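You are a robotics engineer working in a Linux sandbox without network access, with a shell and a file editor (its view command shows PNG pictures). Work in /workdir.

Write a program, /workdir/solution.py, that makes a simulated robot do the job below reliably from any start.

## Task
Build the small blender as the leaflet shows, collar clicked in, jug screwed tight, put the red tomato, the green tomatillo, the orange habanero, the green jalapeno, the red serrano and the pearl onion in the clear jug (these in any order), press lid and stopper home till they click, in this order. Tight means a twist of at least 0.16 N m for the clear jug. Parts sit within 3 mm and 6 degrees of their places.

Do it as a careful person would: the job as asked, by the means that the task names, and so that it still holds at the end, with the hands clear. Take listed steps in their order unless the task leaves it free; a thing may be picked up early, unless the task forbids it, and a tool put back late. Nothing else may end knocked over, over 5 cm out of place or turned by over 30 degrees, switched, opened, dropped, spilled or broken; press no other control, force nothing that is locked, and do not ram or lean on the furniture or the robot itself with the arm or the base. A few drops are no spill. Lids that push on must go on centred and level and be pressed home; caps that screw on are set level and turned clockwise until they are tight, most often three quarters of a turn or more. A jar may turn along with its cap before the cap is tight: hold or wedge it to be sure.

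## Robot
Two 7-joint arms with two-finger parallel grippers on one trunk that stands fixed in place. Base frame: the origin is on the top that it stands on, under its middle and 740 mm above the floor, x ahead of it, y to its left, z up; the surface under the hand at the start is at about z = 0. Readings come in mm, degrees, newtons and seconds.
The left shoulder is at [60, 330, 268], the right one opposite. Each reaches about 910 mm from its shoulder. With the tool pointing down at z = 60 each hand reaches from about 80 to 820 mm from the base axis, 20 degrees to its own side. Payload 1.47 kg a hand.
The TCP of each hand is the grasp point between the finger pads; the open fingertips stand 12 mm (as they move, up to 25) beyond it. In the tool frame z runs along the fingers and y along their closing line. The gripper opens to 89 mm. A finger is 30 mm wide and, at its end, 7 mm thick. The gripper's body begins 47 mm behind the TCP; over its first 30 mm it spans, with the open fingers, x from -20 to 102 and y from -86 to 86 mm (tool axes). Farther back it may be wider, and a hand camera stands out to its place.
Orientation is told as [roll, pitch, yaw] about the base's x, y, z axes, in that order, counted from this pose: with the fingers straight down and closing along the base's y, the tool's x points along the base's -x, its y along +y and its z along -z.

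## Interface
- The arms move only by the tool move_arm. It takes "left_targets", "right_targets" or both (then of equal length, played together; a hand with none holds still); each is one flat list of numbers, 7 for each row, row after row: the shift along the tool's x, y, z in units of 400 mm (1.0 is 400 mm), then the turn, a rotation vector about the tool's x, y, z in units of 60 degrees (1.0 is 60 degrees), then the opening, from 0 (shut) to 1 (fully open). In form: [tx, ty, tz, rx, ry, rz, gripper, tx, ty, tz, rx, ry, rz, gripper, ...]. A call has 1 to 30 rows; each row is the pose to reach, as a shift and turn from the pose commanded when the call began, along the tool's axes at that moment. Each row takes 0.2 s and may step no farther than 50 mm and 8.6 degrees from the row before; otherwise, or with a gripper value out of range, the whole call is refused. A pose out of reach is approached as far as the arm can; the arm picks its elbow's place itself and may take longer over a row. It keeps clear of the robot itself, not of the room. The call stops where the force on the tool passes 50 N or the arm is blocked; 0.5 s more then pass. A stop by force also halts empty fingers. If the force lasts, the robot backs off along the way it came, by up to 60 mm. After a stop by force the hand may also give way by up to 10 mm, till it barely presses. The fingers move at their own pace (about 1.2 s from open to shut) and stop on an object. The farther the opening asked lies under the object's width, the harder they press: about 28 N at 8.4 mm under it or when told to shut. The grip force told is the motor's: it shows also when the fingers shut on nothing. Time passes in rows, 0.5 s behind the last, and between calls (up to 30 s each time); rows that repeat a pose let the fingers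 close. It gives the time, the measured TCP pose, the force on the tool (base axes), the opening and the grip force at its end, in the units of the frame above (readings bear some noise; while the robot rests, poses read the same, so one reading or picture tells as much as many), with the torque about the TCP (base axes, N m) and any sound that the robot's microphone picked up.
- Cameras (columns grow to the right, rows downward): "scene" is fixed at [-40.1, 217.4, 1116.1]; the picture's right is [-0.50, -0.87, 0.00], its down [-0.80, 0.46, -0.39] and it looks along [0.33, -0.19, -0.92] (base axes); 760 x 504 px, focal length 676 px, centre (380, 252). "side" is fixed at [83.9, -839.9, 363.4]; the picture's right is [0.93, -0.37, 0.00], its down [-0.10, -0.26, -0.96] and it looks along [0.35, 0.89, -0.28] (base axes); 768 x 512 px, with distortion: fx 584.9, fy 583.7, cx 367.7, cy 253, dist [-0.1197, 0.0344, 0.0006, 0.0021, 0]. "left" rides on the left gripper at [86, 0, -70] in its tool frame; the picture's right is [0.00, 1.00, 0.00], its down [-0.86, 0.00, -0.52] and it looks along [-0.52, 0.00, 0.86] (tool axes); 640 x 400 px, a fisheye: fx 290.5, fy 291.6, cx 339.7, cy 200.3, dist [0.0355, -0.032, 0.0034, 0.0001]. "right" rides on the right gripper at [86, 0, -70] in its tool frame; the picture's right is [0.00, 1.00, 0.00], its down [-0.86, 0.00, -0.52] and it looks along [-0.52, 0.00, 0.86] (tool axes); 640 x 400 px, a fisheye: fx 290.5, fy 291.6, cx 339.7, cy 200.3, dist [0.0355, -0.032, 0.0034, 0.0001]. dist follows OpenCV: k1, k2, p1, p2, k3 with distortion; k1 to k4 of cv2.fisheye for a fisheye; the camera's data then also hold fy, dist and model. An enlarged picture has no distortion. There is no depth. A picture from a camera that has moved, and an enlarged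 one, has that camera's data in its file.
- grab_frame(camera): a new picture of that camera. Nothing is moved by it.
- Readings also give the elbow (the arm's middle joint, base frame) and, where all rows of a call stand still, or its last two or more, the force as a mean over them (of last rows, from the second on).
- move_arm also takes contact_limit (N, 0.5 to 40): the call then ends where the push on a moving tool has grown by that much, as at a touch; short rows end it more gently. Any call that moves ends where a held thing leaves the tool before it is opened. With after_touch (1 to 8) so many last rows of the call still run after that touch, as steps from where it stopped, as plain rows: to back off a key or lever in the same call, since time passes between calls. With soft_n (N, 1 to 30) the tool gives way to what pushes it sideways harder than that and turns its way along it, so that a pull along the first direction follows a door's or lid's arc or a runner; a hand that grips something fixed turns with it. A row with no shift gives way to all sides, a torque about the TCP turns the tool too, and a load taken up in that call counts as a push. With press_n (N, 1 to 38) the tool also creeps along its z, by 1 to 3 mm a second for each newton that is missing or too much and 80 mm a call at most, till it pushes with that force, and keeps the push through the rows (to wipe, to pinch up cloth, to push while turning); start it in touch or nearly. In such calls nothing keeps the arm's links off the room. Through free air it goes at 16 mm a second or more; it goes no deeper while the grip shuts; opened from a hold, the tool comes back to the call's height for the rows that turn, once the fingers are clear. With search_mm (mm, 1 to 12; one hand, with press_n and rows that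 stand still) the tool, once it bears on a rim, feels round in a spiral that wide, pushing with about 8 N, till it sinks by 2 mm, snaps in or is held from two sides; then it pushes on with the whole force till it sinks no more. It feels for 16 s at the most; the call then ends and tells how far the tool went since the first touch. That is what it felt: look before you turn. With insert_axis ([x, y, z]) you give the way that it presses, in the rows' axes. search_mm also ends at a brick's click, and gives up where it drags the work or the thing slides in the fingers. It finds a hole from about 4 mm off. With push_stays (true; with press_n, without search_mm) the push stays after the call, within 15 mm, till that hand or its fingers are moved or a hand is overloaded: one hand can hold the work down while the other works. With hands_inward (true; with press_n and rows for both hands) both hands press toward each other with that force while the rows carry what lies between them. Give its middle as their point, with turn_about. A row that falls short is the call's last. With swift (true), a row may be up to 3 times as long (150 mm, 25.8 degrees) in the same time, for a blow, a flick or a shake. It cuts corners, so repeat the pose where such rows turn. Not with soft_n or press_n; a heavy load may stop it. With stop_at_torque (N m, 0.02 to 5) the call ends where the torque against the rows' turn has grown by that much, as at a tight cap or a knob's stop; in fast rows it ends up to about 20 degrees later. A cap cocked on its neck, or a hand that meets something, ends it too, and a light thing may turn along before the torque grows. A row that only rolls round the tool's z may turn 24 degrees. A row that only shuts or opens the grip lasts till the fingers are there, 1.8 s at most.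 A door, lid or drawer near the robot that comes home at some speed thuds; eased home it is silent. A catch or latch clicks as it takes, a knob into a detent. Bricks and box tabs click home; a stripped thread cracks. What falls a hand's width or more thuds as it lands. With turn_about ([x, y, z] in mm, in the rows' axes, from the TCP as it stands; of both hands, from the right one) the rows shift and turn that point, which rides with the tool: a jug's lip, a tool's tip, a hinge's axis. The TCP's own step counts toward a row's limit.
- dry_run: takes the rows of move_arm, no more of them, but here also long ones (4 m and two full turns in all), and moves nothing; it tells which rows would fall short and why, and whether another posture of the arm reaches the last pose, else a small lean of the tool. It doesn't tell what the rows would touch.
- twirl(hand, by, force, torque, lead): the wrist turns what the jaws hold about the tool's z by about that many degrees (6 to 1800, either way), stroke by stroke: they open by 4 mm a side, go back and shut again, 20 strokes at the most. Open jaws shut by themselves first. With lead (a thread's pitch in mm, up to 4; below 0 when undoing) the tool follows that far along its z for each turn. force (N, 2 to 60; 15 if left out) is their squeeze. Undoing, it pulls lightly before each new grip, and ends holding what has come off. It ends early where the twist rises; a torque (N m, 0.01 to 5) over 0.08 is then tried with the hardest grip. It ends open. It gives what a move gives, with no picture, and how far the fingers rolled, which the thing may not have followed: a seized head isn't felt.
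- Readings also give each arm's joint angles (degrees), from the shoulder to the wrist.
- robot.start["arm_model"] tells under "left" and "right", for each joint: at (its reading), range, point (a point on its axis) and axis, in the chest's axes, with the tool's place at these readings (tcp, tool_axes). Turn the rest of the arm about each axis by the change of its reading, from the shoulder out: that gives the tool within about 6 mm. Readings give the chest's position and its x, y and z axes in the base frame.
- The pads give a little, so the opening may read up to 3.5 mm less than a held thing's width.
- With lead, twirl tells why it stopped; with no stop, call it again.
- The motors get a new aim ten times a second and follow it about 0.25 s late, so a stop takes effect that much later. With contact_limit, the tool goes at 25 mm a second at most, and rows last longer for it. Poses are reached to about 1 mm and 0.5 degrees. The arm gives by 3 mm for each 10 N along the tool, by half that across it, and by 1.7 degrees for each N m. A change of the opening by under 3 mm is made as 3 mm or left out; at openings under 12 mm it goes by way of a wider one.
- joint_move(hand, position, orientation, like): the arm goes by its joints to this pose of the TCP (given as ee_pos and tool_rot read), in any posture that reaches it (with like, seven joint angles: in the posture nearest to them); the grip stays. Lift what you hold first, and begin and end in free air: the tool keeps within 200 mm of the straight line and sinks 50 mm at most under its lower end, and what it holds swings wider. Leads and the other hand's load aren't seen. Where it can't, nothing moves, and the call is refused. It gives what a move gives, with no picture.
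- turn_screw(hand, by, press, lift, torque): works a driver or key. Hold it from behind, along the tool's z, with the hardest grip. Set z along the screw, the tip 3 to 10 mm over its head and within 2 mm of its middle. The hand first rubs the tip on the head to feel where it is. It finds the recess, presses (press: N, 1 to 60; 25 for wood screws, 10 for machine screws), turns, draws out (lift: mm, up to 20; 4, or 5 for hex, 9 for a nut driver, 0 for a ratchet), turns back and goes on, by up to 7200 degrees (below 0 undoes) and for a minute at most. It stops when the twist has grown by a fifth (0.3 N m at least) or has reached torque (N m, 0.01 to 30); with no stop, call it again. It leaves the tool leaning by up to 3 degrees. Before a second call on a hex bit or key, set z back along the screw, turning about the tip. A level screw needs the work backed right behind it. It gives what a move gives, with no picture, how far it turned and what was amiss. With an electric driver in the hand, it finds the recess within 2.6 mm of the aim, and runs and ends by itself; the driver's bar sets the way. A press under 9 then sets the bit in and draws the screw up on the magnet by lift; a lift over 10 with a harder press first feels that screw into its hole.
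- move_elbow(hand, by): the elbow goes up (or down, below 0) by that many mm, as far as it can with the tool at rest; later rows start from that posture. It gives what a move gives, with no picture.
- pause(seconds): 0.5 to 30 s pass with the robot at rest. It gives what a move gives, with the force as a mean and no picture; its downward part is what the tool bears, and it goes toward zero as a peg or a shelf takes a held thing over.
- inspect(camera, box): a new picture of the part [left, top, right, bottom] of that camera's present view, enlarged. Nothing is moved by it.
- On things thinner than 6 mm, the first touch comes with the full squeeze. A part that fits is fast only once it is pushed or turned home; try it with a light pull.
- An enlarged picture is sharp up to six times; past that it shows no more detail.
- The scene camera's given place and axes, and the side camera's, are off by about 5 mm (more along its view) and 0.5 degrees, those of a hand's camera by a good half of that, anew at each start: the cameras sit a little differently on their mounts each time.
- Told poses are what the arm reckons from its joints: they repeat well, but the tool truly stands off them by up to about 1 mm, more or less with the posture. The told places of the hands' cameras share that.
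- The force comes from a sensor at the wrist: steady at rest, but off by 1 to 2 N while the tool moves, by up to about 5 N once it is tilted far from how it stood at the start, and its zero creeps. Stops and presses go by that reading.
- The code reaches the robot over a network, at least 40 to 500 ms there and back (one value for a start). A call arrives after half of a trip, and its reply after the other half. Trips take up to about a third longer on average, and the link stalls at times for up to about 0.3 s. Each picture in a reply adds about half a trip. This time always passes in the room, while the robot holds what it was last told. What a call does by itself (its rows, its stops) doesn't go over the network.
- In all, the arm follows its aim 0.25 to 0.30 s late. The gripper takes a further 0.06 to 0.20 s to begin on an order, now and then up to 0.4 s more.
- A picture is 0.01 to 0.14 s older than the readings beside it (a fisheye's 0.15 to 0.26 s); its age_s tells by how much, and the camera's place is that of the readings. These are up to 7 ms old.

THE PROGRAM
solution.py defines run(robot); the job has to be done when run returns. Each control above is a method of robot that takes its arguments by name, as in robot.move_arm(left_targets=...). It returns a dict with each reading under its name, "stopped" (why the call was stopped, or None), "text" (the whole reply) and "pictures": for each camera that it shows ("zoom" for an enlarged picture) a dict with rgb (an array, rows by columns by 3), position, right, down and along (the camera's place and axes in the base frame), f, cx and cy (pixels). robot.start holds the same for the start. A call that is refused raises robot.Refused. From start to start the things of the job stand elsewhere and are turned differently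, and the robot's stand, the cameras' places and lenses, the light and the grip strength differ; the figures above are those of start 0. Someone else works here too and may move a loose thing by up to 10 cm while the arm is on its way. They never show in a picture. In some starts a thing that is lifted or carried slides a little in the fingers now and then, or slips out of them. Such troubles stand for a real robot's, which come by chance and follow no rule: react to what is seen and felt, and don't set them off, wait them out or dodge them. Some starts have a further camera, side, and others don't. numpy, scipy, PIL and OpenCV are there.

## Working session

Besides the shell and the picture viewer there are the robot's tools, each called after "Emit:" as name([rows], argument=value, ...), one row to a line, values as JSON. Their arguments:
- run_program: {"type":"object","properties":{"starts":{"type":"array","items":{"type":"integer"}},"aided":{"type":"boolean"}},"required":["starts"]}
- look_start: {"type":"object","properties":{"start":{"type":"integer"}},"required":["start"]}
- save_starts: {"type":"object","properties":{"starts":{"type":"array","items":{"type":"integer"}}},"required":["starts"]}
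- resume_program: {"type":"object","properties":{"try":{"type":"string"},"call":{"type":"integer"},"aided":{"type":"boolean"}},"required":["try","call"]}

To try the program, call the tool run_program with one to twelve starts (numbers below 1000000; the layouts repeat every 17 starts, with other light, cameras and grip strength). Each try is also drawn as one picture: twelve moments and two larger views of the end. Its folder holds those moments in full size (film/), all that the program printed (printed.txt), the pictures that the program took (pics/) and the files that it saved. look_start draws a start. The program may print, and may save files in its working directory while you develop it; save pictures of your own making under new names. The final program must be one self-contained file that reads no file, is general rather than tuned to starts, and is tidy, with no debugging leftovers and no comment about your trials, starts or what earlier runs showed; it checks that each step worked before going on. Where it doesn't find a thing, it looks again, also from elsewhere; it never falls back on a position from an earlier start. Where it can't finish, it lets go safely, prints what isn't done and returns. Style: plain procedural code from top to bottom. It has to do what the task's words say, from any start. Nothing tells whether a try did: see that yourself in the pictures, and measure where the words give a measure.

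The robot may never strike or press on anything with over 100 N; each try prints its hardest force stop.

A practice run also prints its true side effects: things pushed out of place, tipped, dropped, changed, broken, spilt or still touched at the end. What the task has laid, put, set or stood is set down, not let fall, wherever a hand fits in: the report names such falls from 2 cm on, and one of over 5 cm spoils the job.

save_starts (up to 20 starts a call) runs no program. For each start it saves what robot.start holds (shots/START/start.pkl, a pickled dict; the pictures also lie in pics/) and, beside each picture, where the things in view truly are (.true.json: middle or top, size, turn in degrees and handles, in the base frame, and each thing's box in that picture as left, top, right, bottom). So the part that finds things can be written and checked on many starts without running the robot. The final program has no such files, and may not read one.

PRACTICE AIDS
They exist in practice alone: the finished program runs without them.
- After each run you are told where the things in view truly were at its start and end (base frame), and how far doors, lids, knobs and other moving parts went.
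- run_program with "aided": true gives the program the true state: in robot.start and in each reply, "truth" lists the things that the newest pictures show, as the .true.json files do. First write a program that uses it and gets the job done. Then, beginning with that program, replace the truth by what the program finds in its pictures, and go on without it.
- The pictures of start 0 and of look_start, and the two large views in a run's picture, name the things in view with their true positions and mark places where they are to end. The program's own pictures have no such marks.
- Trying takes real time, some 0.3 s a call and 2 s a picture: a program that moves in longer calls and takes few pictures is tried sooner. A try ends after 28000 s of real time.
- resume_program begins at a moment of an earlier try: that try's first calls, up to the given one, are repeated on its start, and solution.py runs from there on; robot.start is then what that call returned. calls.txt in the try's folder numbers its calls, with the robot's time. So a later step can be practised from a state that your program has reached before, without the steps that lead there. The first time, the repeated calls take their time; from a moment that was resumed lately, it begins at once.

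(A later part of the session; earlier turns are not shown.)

```bash
cd /workdir && ls && ls src dev && wc -l src/*.py dev/*.py && cat src/a_base.py
```

```text
__pycache__
dev
mk.sh
my
pics
runs
shots
solution.py
src
start0
tools_list.py
dev:
__pycache__
c1.py
dbg.py
dims.py
dims2.py
ds.py
e1.py
e10.py
e11.py
e12.py
e13.py
e14.py
e15.py
e16.py
e17.py
e18.py
e19.py
e2.py
e20.py
e21.py
e22.py
e23.py
e24.py
e3.py
e4.py
e5.py
e6.py
e7.py
e8.py
e9.py
gt.py
k1.py
k2.py
k3.py
k4.py
lib0.py
mont.py
t1.py
t10.py
t2.py
t3.py
t4.py
t5.py
t6.py
t7.py
t8.py
t9.py

src:
a_base.py
b_view.py
c_edges.py
  344 src/a_base.py
   47 src/b_view.py
  189 src/c_edges.py
   46 dev/c1.py
   25 dev/dbg.py
   45 dev/dims.py
   21 dev/dims2.py
   44 dev/ds.py
   22 dev/e1.py
   12 dev/e10.py
   21 dev/e11.py
   27 dev/e12.py
   17 dev/e13.py
   13 dev/e14.py
   19 dev/e15.py
   10 dev/e16.py
   17 dev/e17.py
   11 dev/e18.py
    8 dev/e19.py
   21 dev/e2.py
   19 dev/e20.py
   24 dev/e21.py
   13 dev/e22.py
   22 dev/e23.py
   18 dev/e24.py
   24 dev/e3.py
   12 dev/e4.py
    6 dev/e5.py
    5 dev/e6.py
    9 dev/e7.py
   24 dev/e8.py
   17 dev/e9.py
   19 dev/gt.py
    8 dev/k1.py
   17 dev/k2.py
    9 dev/k3.py
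    8 dev/k4.py
  241 dev/lib0.py
   11 dev/mont.py
   13 dev/t1.py
   28 dev/t10.py
   30 dev/t2.py
   17 dev/t3.py
    9 dev/t4.py
   16 dev/t5.py
   16 dev/t6.py
   10 dev/t7.py
   13 dev/t8.py
   14 dev/t9.py
 1631 total
"""Builds the small blender, fills it with the vegetables and closes it.

Lengths are in mm, angles in degrees and forces in N. A pose is a 4 x 4 matrix.
A part's own frame has its origin in the middle of its foot and z along its axis.
"""
import cv2
import numpy as np
from scipy import ndimage, optimize
from scipy.spatial.transform import Rotation

HANDS = ("left", "right")
X, Y, Z = np.eye(3)
FULL_OPENING = 88.8
TRAVEL_HEIGHT = 350
VEGETABLES = ("tomato", "tomatillo", "onion", "habanero", "jalapeno", "serrano")

# Cylinders round each thing, for keeping clear of it: x of the axis, radius, foot, top.
BULK = {
    "motor": [(0, 80, 0, 50), (0, 62, 0, 92), (0, 38, 0, 104)],
    "collar": [(0, 38, 0, 8), (0, 29, 0, 20)],
    "rotor": [(0, 24, 0, 20), (0, 7, 0, 37)],
    "gasket": [(0, 24, 0, 4)],
    "jug": [(0, 25, 0, 20), (0, 46, 25, 80), (0, 52, 80, 149), (70, 12, 40, 135), (92, 10, 40, 135)],
    "lid": [(0, 57, 0, 13), (0, 23, 0, 28)],
    "stopper": [(0, 19, 0, 24)],
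    "tomato": [(0, 21, 0, 36)],
    "tomatillo": [(0, 19, 0, 31)],
    "onion": [(0, 17, 0, 31)],
    "habanero": [(0, 15, 0, 30)],
    "jalapeno": [(-15, 11, 0, 20), (0, 11, 0, 20), (15, 11, 0, 20)],
    "serrano": [(-17, 9, 0, 16), (0, 9, 0, 16), (17, 9, 0, 16)],
}

state = {}
things = {}


# ---------------------------------------------------------------- geometry

def unit(vector):
    return vector / np.linalg.norm(vector, axis=-1, keepdims=True)


def wrap(angle, period=360):
    return (angle + period / 2) % period - period / 2


def bearing(vector):
    return np.degrees(np.arctan2(vector[..., 1], vector[..., 0]))


def slant(pose):
    """The angle between a pose's z and the vertical."""
    return np.degrees(np.arccos(np.clip(pose[2, 2], -1, 1)))


def shift(*by):
    pose = np.eye(4)
    pose[:3, 3] = np.hstack(by)
    return pose


def turn(axis, angle=1):
    pose = np.eye(4)
    pose[:3, :3] = Rotation.from_rotvec(np.multiply(axis, angle), degrees=True).as_matrix()
    return pose


def placed(pose, position):
    return shift(position - pose[:3, 3]) @ pose


def carry(pose, points):
    return np.asarray(points) @ pose[:3, :3].T + pose[:3, 3]


def relative(origin, pose):
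    return np.linalg.inv(origin) @ pose


def rotation_of(pose):
    return Rotation.from_matrix(pose[..., :3, :3]).as_rotvec(degrees=True)


def between(start, end, share):
    step = relative(start, end)
    return start @ shift(share * step[:3, 3]) @ turn(rotation_of(step), share)


def downward(heading, pitch=0):
    """Fingers down, the camera's side toward heading; pitch swings the tips to that side."""
    return turn(Z, heading) @ turn(Y, -pitch) @ turn(X, 180)


def tip_reach(opening):
    """How far the fingertips stand beyond the TCP."""
    return np.sqrt(55 ** 2 - (opening / 2 - 8.9) ** 2) - 30


# ---------------------------------------------------------------- robot calls

def call(name, **arguments):
    reply = getattr(state["robot"], name)(**arguments)
    if "left_ee_pos" in reply:
        state["reading"] = reply
        state["heard"] += str(reply.get("heard") or "")
    return reply


def read(hand, name):
    return np.array(state["reading"][f"{hand}_{name}"], float)


def tool(hand):
    pose = shift(read(hand, "ee_pos"))
    angles = Rotation.from_euler("xyz", read(hand, "tool_rot"), degrees=True)
    pose[:3, :3] = angles.as_matrix() @ np.diag([-1.0, 1, -1])
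    return pose


def force(hand):
    return read(hand, "mean force" if f"{hand}_mean force" in state["reading"] else "contact_force")


def row(hand, step, opening=None):
    opening = state["opening"][hand] if opening is None else opening
    return [*step[:3, 3] / 400, *rotation_of(step) / 60, np.clip(opening / FULL_OPENING, 0, 1)]


def play(hand, rows, **options):
    """Runs the rows; true if they ran to their end."""
    reply = call("move_arm", **{f"{hand}_targets": np.ravel(rows).tolist()}, **options)
    return not reply["stopped"] and "out of reach" not in reply["text"]


def move(hand, goal, pace=40, hold=0, **options):
    """Moves the tool straight to a pose, at most pace mm a row."""
    step = relative(tool(hand), goal)
    count = int(max(np.linalg.norm(step[:3, 3]) / pace, np.linalg.norm(rotation_of(step)) / 7)) + 1
    if count + hold > 30:
        halfway = between(tool(hand), goal, 0.5)
        return move(hand, halfway, pace, **options) and move(hand, goal, pace, hold, **options)
    shares = np.minimum(np.arange(1, count + hold + 1) / count, 1)
    return play(hand, [row(hand, between(np.eye(4), step, share)) for share in shares], **options)


def nudge(hand, by, **options):
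    return move(hand, shift(by) @ tool(hand), **options)


def settle(hand, goal, within=0.3, pace=15):
    """Moves to a pose and works off what friction in the joints leaves."""
    for _ in range(5):
        if not move(hand, goal, pace, hold=1):
            return False
        if np.linalg.norm(tool(hand)[:3, 3] - goal[:3, 3]) < within:
            break
    return True


def wait(hand, rows=3, **options):
    return play(hand, [row(hand, np.eye(4))] * rows, **options)


def set_opening(hand, opening):
    state["opening"][hand] = opening
    wait(hand, 1)
    return float(read(hand, "grip_width"))


# ---------------------------------------------------------------- planning

def shoulder(hand):
    return np.add(state["arms"][hand]["point"][0], read_chest())


def read_chest():
    return np.array(state["reading"]["chest position"])


def arm_frames(hand, joints):
    """Tool poses, and the joints' places and axes, for an array of postures."""
    arm = state["arms"][hand]
    pose = np.tile(shift(read_chest()), (len(joints), 1, 1))
    points, axes = np.zeros((2, len(joints), 7, 3))
    for i, (point, axis) in enumerate(zip(np.array(arm["point"]), unit(np.array(arm["axis"])))):
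        points[:, i] = pose[:, :3, :3] @ point + pose[:, :3, 3]
        axes[:, i] = pose[:, :3, :3] @ axis
        swing = Rotation.from_rotvec(np.outer(joints[:, i] - arm["at"][i], axis), degrees=True)
        pose[:, :3, :3] = pose[:, :3, :3] @ swing.as_matrix()
        pose[:, :3, 3] = points[:, i] - pose[:, :3, :3] @ point
    end = shift(arm["tcp"])
    end[:3, :3] = np.transpose(arm["tool_axes"])
    return pose @ end, points, axes


def plain_postures(hand, poses):
    """Elbow-up postures from which to start the search for the poses."""
    side = 1 if hand == "right" else -1
    azimuth = bearing(poses[:, :3, 3] - 200 * poses[:, :3, 2] - shoulder(hand))
    heading = np.degrees(np.arctan2(poses[:, 1, 0] + poses[:, 0, 1], poses[:, 0, 0] - poses[:, 1, 1]))
    joints = np.tile([0.0, 0, 0, 110, 0, 70, 0], (len(poses), 1))
    joints[:, 0] = side * azimuth
    joints[:, 6] = np.clip(side * wrap(azimuth - heading), -160, 160)
    return joints


def solve_postures(hand, poses, joints):
    """Damped inverse kinematics; gives the postures and how far each misses its pose."""
    low, high = np.transpose(state["arms"][hand]["range"])
    for count in range(24):
        now, points, axes = arm_frames(hand, joints)
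        miss = np.hstack([poses[:, :3, 3] - now[:, :3, 3], 3.5 * rotation_of(poses @ np.linalg.inv(now))])
        size = np.linalg.norm(miss, axis=1)
        effect = np.dstack([np.cross(axes, now[:, None, :3, 3] - points), 200 * axes])
        inverse = effect @ np.linalg.inv(effect.transpose(0, 2, 1) @ effect + 100 * np.eye(6))
        relax = np.radians(joints) * [0, 0, -0.3, 0, -0.1, 0, 0] * (count < 16)
        wanted = miss * np.minimum(1, 150 / (size + 1e-6))[:, None] - np.einsum("nj,njk->nk", relax, effect)
        joints = np.clip(joints + np.degrees(relax + np.einsum("njk,nk->nj", inverse, wanted)), low + 3, high - 3)
    return joints, size


def hand_balls(opening):
    """Balls round the fingers, the gripper, its camera and the wrist: x, y, z, radius."""
    tip, half = tip_reach(opening), opening / 2
    balls = [(x, half + 3.5, tip - 4, 4) for x in (-11, 0, 11)]
    balls += [(x, half + 7, tip - z, 8) for x in (-7, 7) for z in (20, 36)]
    balls += [(0, 41 + 0.31 * opening, z, 17) for z in (-42, -68)] + [(0, 18, -92, 38)]
    balls += [(x, -y, z, radius) for x, y, z, radius in balls]
    return np.array(balls + [(85, 0, -78, 27), (50, 0, -110, 22), (0, 0, -150, 46), (0, 0, -205, 50)])


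def clearance(balls, ignore=()):
    """The least gap between each set of balls and the table or the things on it."""
    centres, radii = balls[..., :3], balls[..., 3]
    gaps = np.where(radii > 5, centres[..., 2], np.inf)
    for name in things.keys() - set(ignore):
        x, y, z = np.moveaxis(carry(np.linalg.inv(things[name]), centres), -1, 0)
        for middle, radius, foot, top in BULK[name]:
            out, over = np.hypot(x - middle, y) - radius, np.maximum(z - top, foot - z)
            gap = np.hypot(np.maximum(out, 0), np.maximum(over, 0)) + np.minimum(np.maximum(out, over), 0)
            gaps = np.minimum(gaps, gap)
    return (gaps - radii).min(-1)


def above(hand, pose, height=TRAVEL_HEIGHT):
    """The pose raised to travelling height, at a distance from the shoulder that suits the arm."""
    outward = (pose[:3, 3] - 200 * pose[:3, 2] - shoulder(hand)) * [1, 1, 0]
    distance = np.linalg.norm(outward)
    inward = outward * (np.clip(distance, 260, 560) / distance - 1)
    return shift(inward + Z * max(0, height - pose[2, 3])) @ pose


def option(hand, path, opening, cost=0, **notes):
    return dict(hand=hand, path=path, opening=opening, cost=cost, **notes)


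def rank(options, ignore=()):
    """Sorts ways through a path of poses by posture and clearance, and drops those that won't do."""
    for hand in HANDS:
        own = [way for way in options if way["hand"] == hand]
        if not own:
            continue
        paths = np.array([way["path"] for way in own])
        balls = np.array([hand_balls(way["opening"]) for way in own])
        low, high = np.transpose(state["arms"][hand]["range"])
        joints = plain_postures(hand, paths[:, 0])
        worst, tightest = np.zeros(len(own)), np.full(len(own), np.inf)
        for i, poses in enumerate(paths.transpose(1, 0, 2, 3)):
            joints, miss = solve_postures(hand, poses, joints)
            if i == 0:
                first = joints
            points = arm_frames(hand, joints)[1]
            centres = np.einsum("nij,nbj->nbi", poses[:, :3, :3], balls[..., :3]) + poses[:, None, :3, 3]
            arm = [share * points[:, 3] + (1 - share) * points[:, 4] for share in (0, 0.3, 0.6, 1)]
            body = np.dstack([centres, balls[..., 3]])
            whole = np.hstack([body, np.dstack([np.stack(arm, 1), np.full((len(own), 4), 58)])])
            from_base = (body[..., :3] - shoulder(hand))
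            from_base[..., 2] = np.maximum(from_base[..., 2] - 60, 0)
            base_gap = (np.linalg.norm(from_base, axis=-1) - body[..., 3]).min(1) - 70
            tightest = np.min([tightest, clearance(whole, ignore), base_gap], axis=0)
            margin = np.minimum(joints - low, high - joints)
            stretch = np.linalg.norm(points[:, 4] - shoulder(hand), axis=1)
            strain = ((np.maximum(14 - margin, 0) / 6) ** 2).sum(1) + (np.maximum(stretch - 520, 0) / 70) ** 2
            strain += (joints[:, 2] / 35) ** 2 + (joints[:, 4] / 100) ** 2 + (joints[:, 6] / 85) ** 4
            strain += (np.maximum(20 - joints[:, 5], 0) / 20) ** 2
            worst = np.maximum(worst, np.where(miss < 1.5, strain, np.inf))
        for way, strain, gap, joints in zip(own, worst, tightest, first):
            way["joints"] = joints
            way["cost"] += strain + (max(18 - gap, 0) / 6) ** 2 if gap > 0 else np.inf
    return sorted((way for way in options if way["cost"] < np.inf), key=lambda way: way["cost"])


def rise(hand, height=TRAVEL_HEIGHT):
    """Goes up to travelling height, the first stretch straight."""
    if tool(hand)[2, 3] < height - 60:
        nudge(hand, Z * min(110, height - 60 - tool(hand)[2, 3]))
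    if tool(hand)[2, 3] < height - 25:
        move(hand, above(hand, tool(hand), height))


def swing(hand, pose, joints):
    """Goes by the joints to a pose in free air; false if the robot can't."""
    angles = Rotation.from_matrix(pose[:3, :3] @ np.diag([-1.0, 1, -1])).as_euler("xyz", degrees=True)
    try:
        call("joint_move", hand=hand, position=pose[:3, 3].tolist(), orientation=angles.tolist(), like=joints.tolist())
    except state["robot"].Refused:
        return False
    return np.linalg.norm(tool(hand)[:3, 3] - pose[:3, 3]) < 10


def park(hand):
    """Takes a hand out to its own side, clear of the work."""
    heading = 40 if hand == "left" else -40
    pose = placed(downward(heading), shoulder(hand) + carry(turn(Z, heading), [310, 0, 130]))
    if np.linalg.norm(tool(hand)[:3, 3] - pose[:3, 3]) > 30:
        rise(hand)
        swing(hand, pose, solve_postures(hand, pose[None], plain_postures(hand, pose[None]))[0][0])


def reaches(hand, path):
    """Asks the robot whether the hand gets through the path from where it is."""
    rows = [row(hand, relative(tool(hand), pose)) for pose in path]
    reply = call("dry_run", **{f"{hand}_targets": np.ravel(rows).tolist()})
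    return not reply.get(f"{hand} hand would fall short")


def start_on(options, ignore=(), alone=True):
    """Brings a hand to the start of the best way that the robot can follow, and gives that way."""
    for way in rank(options, ignore)[:8]:
        hand = way["hand"]
        if alone:
            park(HANDS[hand == "left"])
        rise(hand, min(TRAVEL_HEIGHT, way["path"][0][2, 3]))
        if swing(hand, way["path"][0], way["joints"]) and (len(way["path"]) == 1 or reaches(hand, way["path"][1:])):
            return way
    return None


def begin(robot):
    things.clear()
    state.update(robot=robot, reading=robot.start, arms=robot.start["arm_model"], heard="",
                 opening=dict.fromkeys(HANDS, FULL_OPENING), mount=dict.fromkeys(HANDS, np.eye(4)))
    state["lens"] = {hand: as_view(robot.start["pictures"][hand], hand) for hand in HANDS}
```

```bash
cd /workdir && cat src/b_view.py src/c_edges.py
```

```text
# ---------------------------------------------------------------- pictures

def as_view(picture, hand):
    """A picture with its camera's pose in the frame of the tool that carries it."""
    camera = shift(picture["position"])
    camera[:3, :3] = np.transpose([picture["right"], picture["down"], picture["along"]])
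    return dict(picture, hand=hand, tool=tool(hand), camera=relative(tool(hand), camera),
                width=float(read(hand, "grip_width")))


def eye(view):
    return view["tool"] @ state["mount"][view["hand"]] @ view["camera"]


def project(view, points):
    x, y, z = np.moveaxis(carry(np.linalg.inv(eye(view)), points), -1, 0)
    if view.get("model") == "fisheye":
        off = np.hypot(x, y) + 1e-9
        angle = np.minimum(np.arctan2(off, z), 1.4)
        scale = angle * np.polyval([*view["dist"][::-1], 1], angle ** 2) / off
    else:
        scale = 1 / np.maximum(z, 1)
    return np.stack([view["cx"] + view["f"] * x * scale, view["cy"] + view.get("fy", view["f"]) * y * scale], -1)


def wide_view(hand):
    wait(hand, 2)
    return as_view(call("grab_frame", camera=hand)["pictures"][hand], hand)


def close_view(hand, point, radius):
    """An enlarged picture of what lies within a radius of a point."""
    wait(hand, 2)
    lens = dict(state["lens"][hand], tool=tool(hand))
    corners = project(lens, point + radius * np.array([(1, 0), (-1, 0), (0, 1), (0, -1)]) @ eye(lens)[:3, :2].T)
    size = np.array(lens["rgb"].shape[1::-1])
    first = np.clip(corners.min(0), 0, size - 40)
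    box = np.hstack([first, np.clip(corners.max(0), first + 40, size)])
    return as_view(call("inspect", camera=hand, box=box.round().astype(int).tolist())["pictures"]["zoom"], hand)


def viewpoint(point, heading, pitch, distance):
    """The tool pose from which the hand's camera looks straight at a point."""
    pose = downward(heading, pitch)
    return placed(pose, point - carry(pose, np.array([86, 0, -70]) + distance * np.array([-0.517, 0, 0.856])))


# ---------------------------------------------------------------- measuring parts by their edges

# solid: rings of material that hide what lies behind them (inner and outer radius, foot, top).
# rings: circular edges (radius, height, weight). walls: cones whose outline shows (radius and
# height at both ends, weight). lines: straight edges (both ends, weight).
MODELS = {
    "motor": dict(
        solid=[(12, 56, 80, 92), (30, 37, 92, 103)],
        rings=[(56, 92, 1), (56, 80, 1), (12, 92, 1), (12, 80, 1)]),
    "collar": dict(
        solid=[(9.9, 29, 0, 4), (25, 29, 0, 20)],
        rings=[(29, 20, 1), (29, 0, 0.5), (25, 20, 1), (9.9, 4, 1), (9.9, 0, 0.5)],
        walls=[(29, 8, 29, 20, 1)],
        lines=[((s * 30, y, 7), (s * 37.5, y, 7), 1) for s in (1, -1) for y in (4.5, -4.5)]
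        + [((s * 38, -4, 7), (s * 38, 4, 7), 1) for s in (1, -1)]),
    "rotor": dict(
        solid=[(0, 24, 11, 13), (0, 6.5, 13, 37)],
        rings=[(24.1, 13, 1), (24.1, 11, 0.3)],
        walls=[(6.5, 22, 6.5, 35, 1)]),
    "gasket": dict(
        solid=[(18.7, 24, 0, 4)],
        rings=[(24, 4, 1), (24, 0, 1), (18.7, 4, 1), (18.7, 0, 1)]),
    "lid": dict(
        solid=[(15, 57, 10, 13), (15, 23, 13, 28)],
        rings=[(57, 13, 1), (23, 28, 1), (15, 28, 1)]),
    "stopper": dict(
        solid=[(0, 18.6, 9.4, 22.3)],
        rings=[(18.6, 22.3, 1), (18.9, 9.4, 1)],
        walls=[(19, 11, 19, 21, 1)]),
    "jug": dict(
        solid=[],
        rings=[(53.3, 149.3, 1), (24.1, 0, 1)],
        walls=[(42.8, 33, 53.2, 147, 1), (24.6, 14, 38.6, 29, 1), (24.1, 1, 24.1, 11, 1)],
        tubes=[((60, 0, 56), (78, 0, 59), 7.2, 1), ((87, 0, 75), (89, 0, 118), 7.2, 1),
               ((64, 0, 134), (78, 0, 134), 7.2, 1)]),
}


def model_edges(name, viewer):
    """Points along a part's edges as seen from a place in its frame: points, tangents, weights."""
    model = MODELS[name]
    chains, lines = [], list(model.get("lines", []))
    for radius, height, weight in model["rings"]:
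        angles = np.linspace(0, 2 * np.pi, int(24 + 2 * radius), endpoint=False)
        cos, sin = np.cos(angles), np.sin(angles)
        chains.append(np.stack(np.broadcast_arrays(radius * cos, radius * sin, height, -sin, cos, 0, weight), 1))
    for r0, z0, r1, z1, weight in model.get("walls", []):
        share = (r0 + (r1 - r0) * (viewer[2] - z0) / (z1 - z0)) / np.hypot(*viewer[:2])
        for side in (1, -1) if abs(share) < 0.9 else ():
            spin = turn(Z, bearing(viewer) + side * np.degrees(np.arccos(share)))
            lines.append((*carry(spin, [(r0, 0, z0), (r1, 0, z1)]), weight))
    for start, end, radius, weight in model.get("tubes", []):
        aside = radius * unit(np.cross(np.subtract(end, start), viewer - start))
        lines += [(start + side * aside, end + side * aside, weight) for side in (1, -1)]
    for start, end, weight in lines:
        along = np.subtract(end, start)
        points = np.linspace(start, end, int(4 + np.linalg.norm(along) / 3))
        chains.append(np.hstack([points, np.tile([*unit(along), weight], (len(points), 1))]))
    table = np.vstack(chains)
    return table[:, :3], table[:, 3:6], table[:, 6]


def visible_edges(name, pose, view):
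    """The part's edges, with weight zero where the part itself or the fingers hide them."""
    viewer = relative(pose, eye(view))[:3, 3]
    points, tangents, weights = model_edges(name, viewer)
    rays = points[:, None] + unit(viewer - points)[:, None] * np.geomspace(0.5, 110, 28)[:, None]
    radius, height = np.hypot(rays[..., 0], rays[..., 1]), rays[..., 2]
    hidden = np.zeros(radius.shape, bool)
    for inner, outer, foot, top in MODELS[name]["solid"]:
        hidden |= (radius > inner + 0.02) & (radius < outer - 0.02) & (height > foot + 0.02) & (height < top - 0.02)
    x, y, z = np.moveaxis(carry(relative(view["tool"], pose), rays), -1, 0)
    out, back = abs(y) - view["width"] / 2, tip_reach(view["width"]) - z
    hidden |= (abs(x) < 16.5) & (back > -1) & (out > -0.5) & (out < 9 + 0.25 * back)
    return points, tangents, weights * ~hidden.any(1)


def sample(image, pixels):
    pixels = pixels.astype(np.float32)
    return cv2.remap(image, pixels[..., 0], pixels[..., 1], cv2.INTER_LINEAR, borderMode=cv2.BORDER_REPLICATE)


def softened(view, blur):
    if blur not in view:
        view[blur] = cv2.GaussianBlur(np.log(view["rgb"].astype(np.float32) + 14), (0, 0), blur)
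    return view[blur]


def in_picture(view, pose, points, tangents):
    """Pixels of edge points, the directions across the edges, and pixels per mm there."""
    pixels = project(view, carry(pose, points))
    along = project(view, carry(pose, points + 0.1 * tangents)) - pixels
    scale = view["f"] / np.linalg.norm(carry(pose, points) - eye(view)[:3, 3], axis=1)
    inside = ((pixels > 4) & (pixels < np.array(view["rgb"].shape[1::-1]) - 5)).all(1)
    return pixels, unit(along[:, ::-1] * [1, -1] + 1e-9), scale, inside


def contrast(view, pixels, across, blur):
    """How plain an edge is at each pixel, from 0 to 1; the first axis runs along the edges."""
    image = softened(view, blur)
    step = sample(image, pixels + across * blur) - sample(image, pixels - across * blur)
    return np.linalg.norm(ndimage.uniform_filter1d(step, 3, axis=0), axis=-1)


def match_edges(name, pose, view, reach):
    """Finds the picture's edge next to each edge point of the part, up to reach mm away."""
    points, tangents, weights = visible_edges(name, pose, view)
    pixels, across, scale, inside = in_picture(view, pose, points, tangents)
    span = max(3, int(reach * np.median(scale)))
    offsets = np.arange(-span - 1, span + 2)
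    strength = contrast(view, pixels[:, None] + across[:, None] * offsets[:, None], across[:, None], 1.3)
    before, here, after = strength[:, :-2], strength[:, 1:-1], strength[:, 2:]
    appeal = (here >= before) * (here >= after) * here / (here + 0.15) * np.exp(-(offsets[1:-1] / span) ** 2)
    best = np.arange(len(points)), appeal.argmax(1)
    bend = np.maximum(2 * here[best] - before[best] - after[best], 1e-6)
    offset = offsets[1:-1][best[1]] + np.clip((after[best] - before[best]) / (2 * bend), -0.5, 0.5)
    plain = (appeal[best] > 0) * here[best] ** 2 / (here[best] ** 2 + 0.08 ** 2)
    return dict(points=points, goal=pixels + across * offset[:, None], across=across / scale[:, None],
                weights=weights * inside, plain=plain, near=np.maximum(0.35, 1.2 / scale))


def small_move(values):
    return shift(values[:3]) @ turn(values[3:])


def fit_edges(name, pose, views, spread, reach=2.5):
    """Refines a part's pose, which may be off by spread along and about the part's axes.

    Gives the pose and the share of the part's edges that the pictures bear out.
    """
    middle = shift(0, 0, MODELS[name]["rings"][0][1])
    values, firmness = np.zeros(6), np.array(spread, float) ** -2

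    def moved(values):
        return pose @ middle @ small_move(values) @ np.linalg.inv(middle)

    def misses(values):
        return np.hstack([((project(view, carry(moved(values), found["points"])) - found["goal"]) * found["across"]).sum(1)
                          for view, found in zip(views, matches)])

    for width in np.geomspace(reach, reach / 4, 7):
        matches = [match_edges(name, moved(values), view, width) for view in views]
        weights, plain, near = (np.hstack([found[key] for found in matches]) for key in ("weights", "plain", "near"))
        miss = misses(values)
        slopes = np.transpose([misses(values + 0.01 * step) - miss for step in np.eye(6)]) / 0.01
        change = np.zeros(6)
        for tolerance in np.geomspace(width, width / 3, 5):
            trust = 2 * weights * plain / (1 + ((miss + slopes @ change) / tolerance) ** 2) ** 2
            change = -np.linalg.solve(slopes.T * trust @ slopes + np.diag(firmness),
                                      slopes.T * trust @ miss + values * firmness)
        values = values + change
    return moved(values), np.sum(weights * plain * (abs(misses(values)) < near)) / (weights.sum() + 5)


def search_edges(name, poses, views, reach, step):
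    """Of the poses, each also shifted in its own plane by up to reach, the one whose edges fit best."""
    grid = np.arange(-reach, reach + step / 2, step)
    shifts = np.stack(np.broadcast_arrays(grid[:, None], grid, 0), -1).reshape(-1, 3)
    results = []
    for pose in poses:
        scores = 0
        for view in views:
            points, tangents, weights = visible_edges(name, pose, view)
            pixels, across, scale, inside = in_picture(view, pose, points, tangents)
            pixels = project(view, carry(pose, points[:, None] + shifts))
            strength = contrast(view, pixels, across[:, None], max(1, round(0.5 * step * np.median(scale))))
            scores = scores + (weights * inside) @ (strength / (strength + 0.2)) / (weights @ inside + 5)
        results.append((scores.max(), pose @ shift(shifts[scores.argmax()])))
    return max(results, key=lambda result: result[0])[1]


def solve_mount(views, poses):
    """Sets the camera's seat so that the motor, as measured in each view, stands in one place.

    Gives how far the measurements then lie apart.
    """
    hand, seat = views[0]["hand"], shift(views[0]["camera"][:3, 3])
    seen = [carry(relative(eye(view), pose), 92 * Z) for view, pose in zip(views, poses)]

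    def misses(values):
        state["mount"][hand] = seat @ small_move(values) @ np.linalg.inv(seat)
        places = np.array([carry(eye(view), point) for view, point in zip(views, seen)])
        return (places - [*places[:, :2].mean(0), 92]) * [1, 1, 0.4]

    values = optimize.least_squares(
        lambda values: np.hstack([misses(values).ravel() / 0.3, values / [3, 3, 4, 0.2, 0.2, 0.2]]), np.zeros(6)).x
    return abs(misses(values)).max()
```

```bash
cd /workdir && cat dev/dbg.py dev/gt.py dev/ds.py dev/c1.py mk.sh
```

```text
# ======== dev only
import sys,pickle,time
sys.path.insert(0,'/workdir/dev')
from gt import true_poses, truth_file, TN
np.set_printoptions(precision=2,suppress=True,linewidth=200)
LOG=[]; TRUE={}; TAG=['']; RAW={}
_call=call
def call(name,**k):
    r=_call(name,**k)
    t=r.get('truth')
    if t:
        t=t['things'] if isinstance(t,dict) else t
        TRUE.update(true_poses(t)); RAW.update({TN.get(x['name'],x['name']):x for x in t})
    if 'left_ee_pos' in r and (r['stopped'] or 'out of reach' in r['text'] or r.get('heard')):
        print(f"      [{name} t={r['time_s']} stop={str(r['stopped'])[:100]} reach={'out of reach' in r['text']} heard={r.get('heard')}]")
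    return r
def keep(v,tag,**k):
    d=dict(v); d['rgb']=cv2.imencode('.png',np.ascontiguousarray(v['rgb']))[1]; d.update(tag=tag,true=dict(TRUE),raw=dict(RAW),mount=state['mount'][v['hand']].copy(),width=float(read(v['hand'],'grip_width')),**k)
    with open('views.pkl','ab') as f: pickle.dump(d,f)
    return v
def start_no():
    import os
    return int(os.getcwd().split('start')[-1])
# truth -> part poses (dev only)
import json,glob,numpy as np
from scipy.spatial.transform import Rotation as _R
TN={'teal motor unit':'motor','black jug collar':'collar','steel rotor':'rotor','red gasket':'gasket','clear jug':'jug','teal jug lid':'lid','black lid stopper':'stopper','red tomato':'tomato','green tomatillo':'tomatillo','orange habanero':'habanero','green jalapeno':'jalapeno','red serrano':'serrano','pearl onion':'onion','blender leaflet':'leaflet','yellow prep board':'board'}
def _rot(ax,a): return _R.from_rotvec(np.array(ax,float)*a,degrees=True).as_matrix()
def truth_file(n):
    return [t for f in glob.glob(f'/workdir/shots/{n%17}/pics/*.true.json') for t in json.load(open(f))['things']]
def true_poses(lst):
    out={}
    for t in lst:
        if t['name'] not in TN or 'centre' not in t: continue
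        n=TN[t['name']]; c=np.array(t['centre'],float); P=np.eye(4); R=_rot([0,0,1],t['yaw'])
        if n=='jug':
            if t['tilt']>45: R=_rot([0,0,1],t['yaw']+2)@_rot([1,0,0],t['tilt'])@_rot([0,0,1],-25)
            c=c-R@[22.7,0,75]
        elif n=='motor': c=c+R@[0,3.5,0]; c[2]=0
        else: c[2]-=t['size'][2]/2
        P[:3,:3]=R; P[:3,3]=c; out[n]=P
    return out
import sys,glob,pickle,cv2,numpy as np,re
sys.path.insert(0,'/workdir/dev')
_src=''.join(open(f).read() for f in sorted(glob.glob('/workdir/src/*.py')))
exec(compile(_src,'src','exec'))
from gt import *
np.set_printoptions(precision=2,suppress=True,linewidth=200)
class _R0: start=pickle.load(open('/workdir/shots/1/start.pkl','rb'))
begin(_R0)
def load(run,tag=None):
    out=[]
    with open(f'{run}/views.pkl','rb') as f:
        while True:
            try: v=pickle.load(f)
            except EOFError: break
            if tag and not re.match(tag,v['tag']): continue
            v['rgb']=cv2.imdecode(v['rgb'],1); v['run']=run; v['start']=int(run.split('start')[-1]); out.append(v)
    return out
def runs(a,b=None): return [r for r in sorted(glob.glob('/workdir/runs/*_start*')) if a<=int(r.split('/')[-1].split('_')[0])<=(b or a) and glob.glob(r+'/views.pkl')]
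def sheet(ims,out,cols=6,w=320,h=None,labels=None):
    h=h or w; T=[]
    for k,i in enumerate(ims):
        if i.ndim==2: i=np.dstack([i]*3)
        i=np.ascontiguousarray(np.clip(i,0,255).astype(np.uint8)); s=min(w/i.shape[1],h/i.shape[0]); i=cv2.resize(i,None,fx=s,fy=s,interpolation=cv2.INTER_AREA)
        c=np.zeros((h,w,3),np.uint8); c[:i.shape[0],:i.shape[1]]=i[:h,:w]
        if labels: cv2.putText(c,str(labels[k]),(3,13),0,0.45,(0,0,0),3); cv2.putText(c,str(labels[k]),(3,13),0,0.45,(255,255,0),1)
        T.append(c)
    while len(T)%cols: T.append(np.zeros_like(T[0]))
    cv2.imwrite('/workdir/my/'+out,np.vstack([np.hstack(T[i:i+cols]) for i in range(0,len(T),cols)])[...,::-1])
def draw(v,name,pose,gamma=0.65,img=None):
    im=np.ascontiguousarray((255*(v['rgb']/255.)**gamma).astype(np.uint8)) if img is None else img
    P,T,W=visible_edges(name,pose,v)
    for p,w in zip(project(v,carry(pose,P)),W):
        if w>0 and np.all(abs(p)<3000): cv2.circle(im,(int(p[0]*8),int(p[1]*8)),10,(255,0,255),-1,cv2.LINE_AA,3)
    return im
def reset():
    for h in HANDS: state['mount'][h]=np.eye(4)
def mvals(h,v):
    seat=shift(v['camera'][:3,3]); M=np.linalg.inv(seat)@state['mount'][h]@seat
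    return np.r_[M[:3,3],rotation_of(M)]
RUN={int(r.split('start')[-1]):r for r in runs(32,34)}
import os
MO=pickle.load(open('/workdir/my/mounts.pkl','rb')) if os.path.exists('/workdir/my/mounts.pkl') else {}
def use(v):
    state['mount'][v['hand']]=v['mount'] if not np.allclose(v['mount'],np.eye(4)) else MO.get((v['start'],v['hand']),np.eye(4)); return v
def vopts(P,hands,dist,pitches=(15,5,25),pref=None):
    ops=[]
    for h in hands:
        for hd in range(0,360,15):
            for pt in pitches:
                ops.append(option(h,[viewpoint(P,hd,pt,dist)],88.8,((pt-pitches[0])/10)**2+np.linalg.norm((P-shoulder(h))[:2])/300,hd=hd,pt=pt))
    return ops
def calib(h,name,P,rad):
    az=bearing(P-shoulder(h)); first=True
    for s,pt,d in ((-100,0,150),(0,0,150),(100,0,150),(50,28,260),(-50,28,160)):
        g=viewpoint(P,az+s,pt,d)
        rk=rank([option(h,[g],88.8)])
        if not rk: print('calib skip',h,name,s); continue
        if first:
            if not start_on([option(h,[above(h,g),g],88.8)]): print('calib fail',h,name,s); continue
            first=False
        ok=move(h,g); keep(close_view(h,P,rad),f'cal {name}')
def run(robot):
    begin(robot); TRUE.update(true_poses(truth_file(start_no()))); t0=time.time()
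    things.update({k:v for k,v in TRUE.items() if k in BULK})
    for h in HANDS: rise(h,380)
    for h in HANDS: park(h)
    for h,P,hd in (('left',[340,230,0],-10),('left',[340,60,0],-35),('right',[340,-430,0],-10),('right',[340,-200,0],25)):
        g=viewpoint(np.array(P,float),hd,12,540); w=start_on([option(h,[g],88.8)]); 
        keep(wide_view(h),'survey')
    for n in ('collar','rotor','gasket','jug','motor','lid','stopper',('tomato','onion','tomatillo')[start_no()%3],('habanero','jalapeno','serrano')[start_no()%3]):
        P=carry(TRUE[n],[0,0,{'jug':75,'motor':92}.get(n,15)])
        w=start_on(vopts(P+[15,-10,0],HANDS,400 if n!='motor' else 340))
        if not w: print('no look',n); continue
        h=w['hand']; keep(close_view(h,P+[15,-10,0],160 if n=='jug' else 130),'look '+n)
        if n=='motor': continue
        if n=='jug':
            g=viewpoint(P,w['hd'],w['pt'],250)
            if rank([option(h,[g],88.8)]): move(h,g); keep(close_view(h,P,120),'hover jug')
            continue
        ops=[]
        for hd in range(0,360,15):
            for pt in ((28,) if n=='gasket' else (0,-10,-20)):
                g=shift(P+[0,0,5])@downward(hd,pt)
                ops.append(option(h,[above(h,g),g@shift(0,0,-70) if n!='gasket' else shift(0,0,70)@g,shift(0,0,20)@g],70,(pt/15)**2,hd=hd,pt=pt))
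        w=start_on(ops,[n])
        if not w: print('no hover',n); continue
        ok=move(h,w['path'][1]); keep(close_view(h,P,75 if n=='lid' else 50),'hover '+n)
        if n in('gasket','lid') and start_no()%3==0: calib(h,n,P,45 if n=='gasket' else 75)
    for h in HANDS: calib(h,'motor',TRUE['motor'][:3,3]+[0,0,95],75)
    print('real',time.time()-t0)
#!/bin/bash
# mk.sh [dev script]: builds solution.py from src/, with the dev helpers if a script is named
cd /workdir
if [ -z "$1" ]; then cat src/*.py > solution.py; else cat src/*.py dev/dbg.py $(for f in "$@"; do echo dev/$f.py; done) > solution.py; fi
python3 -m py_compile solution.py
```

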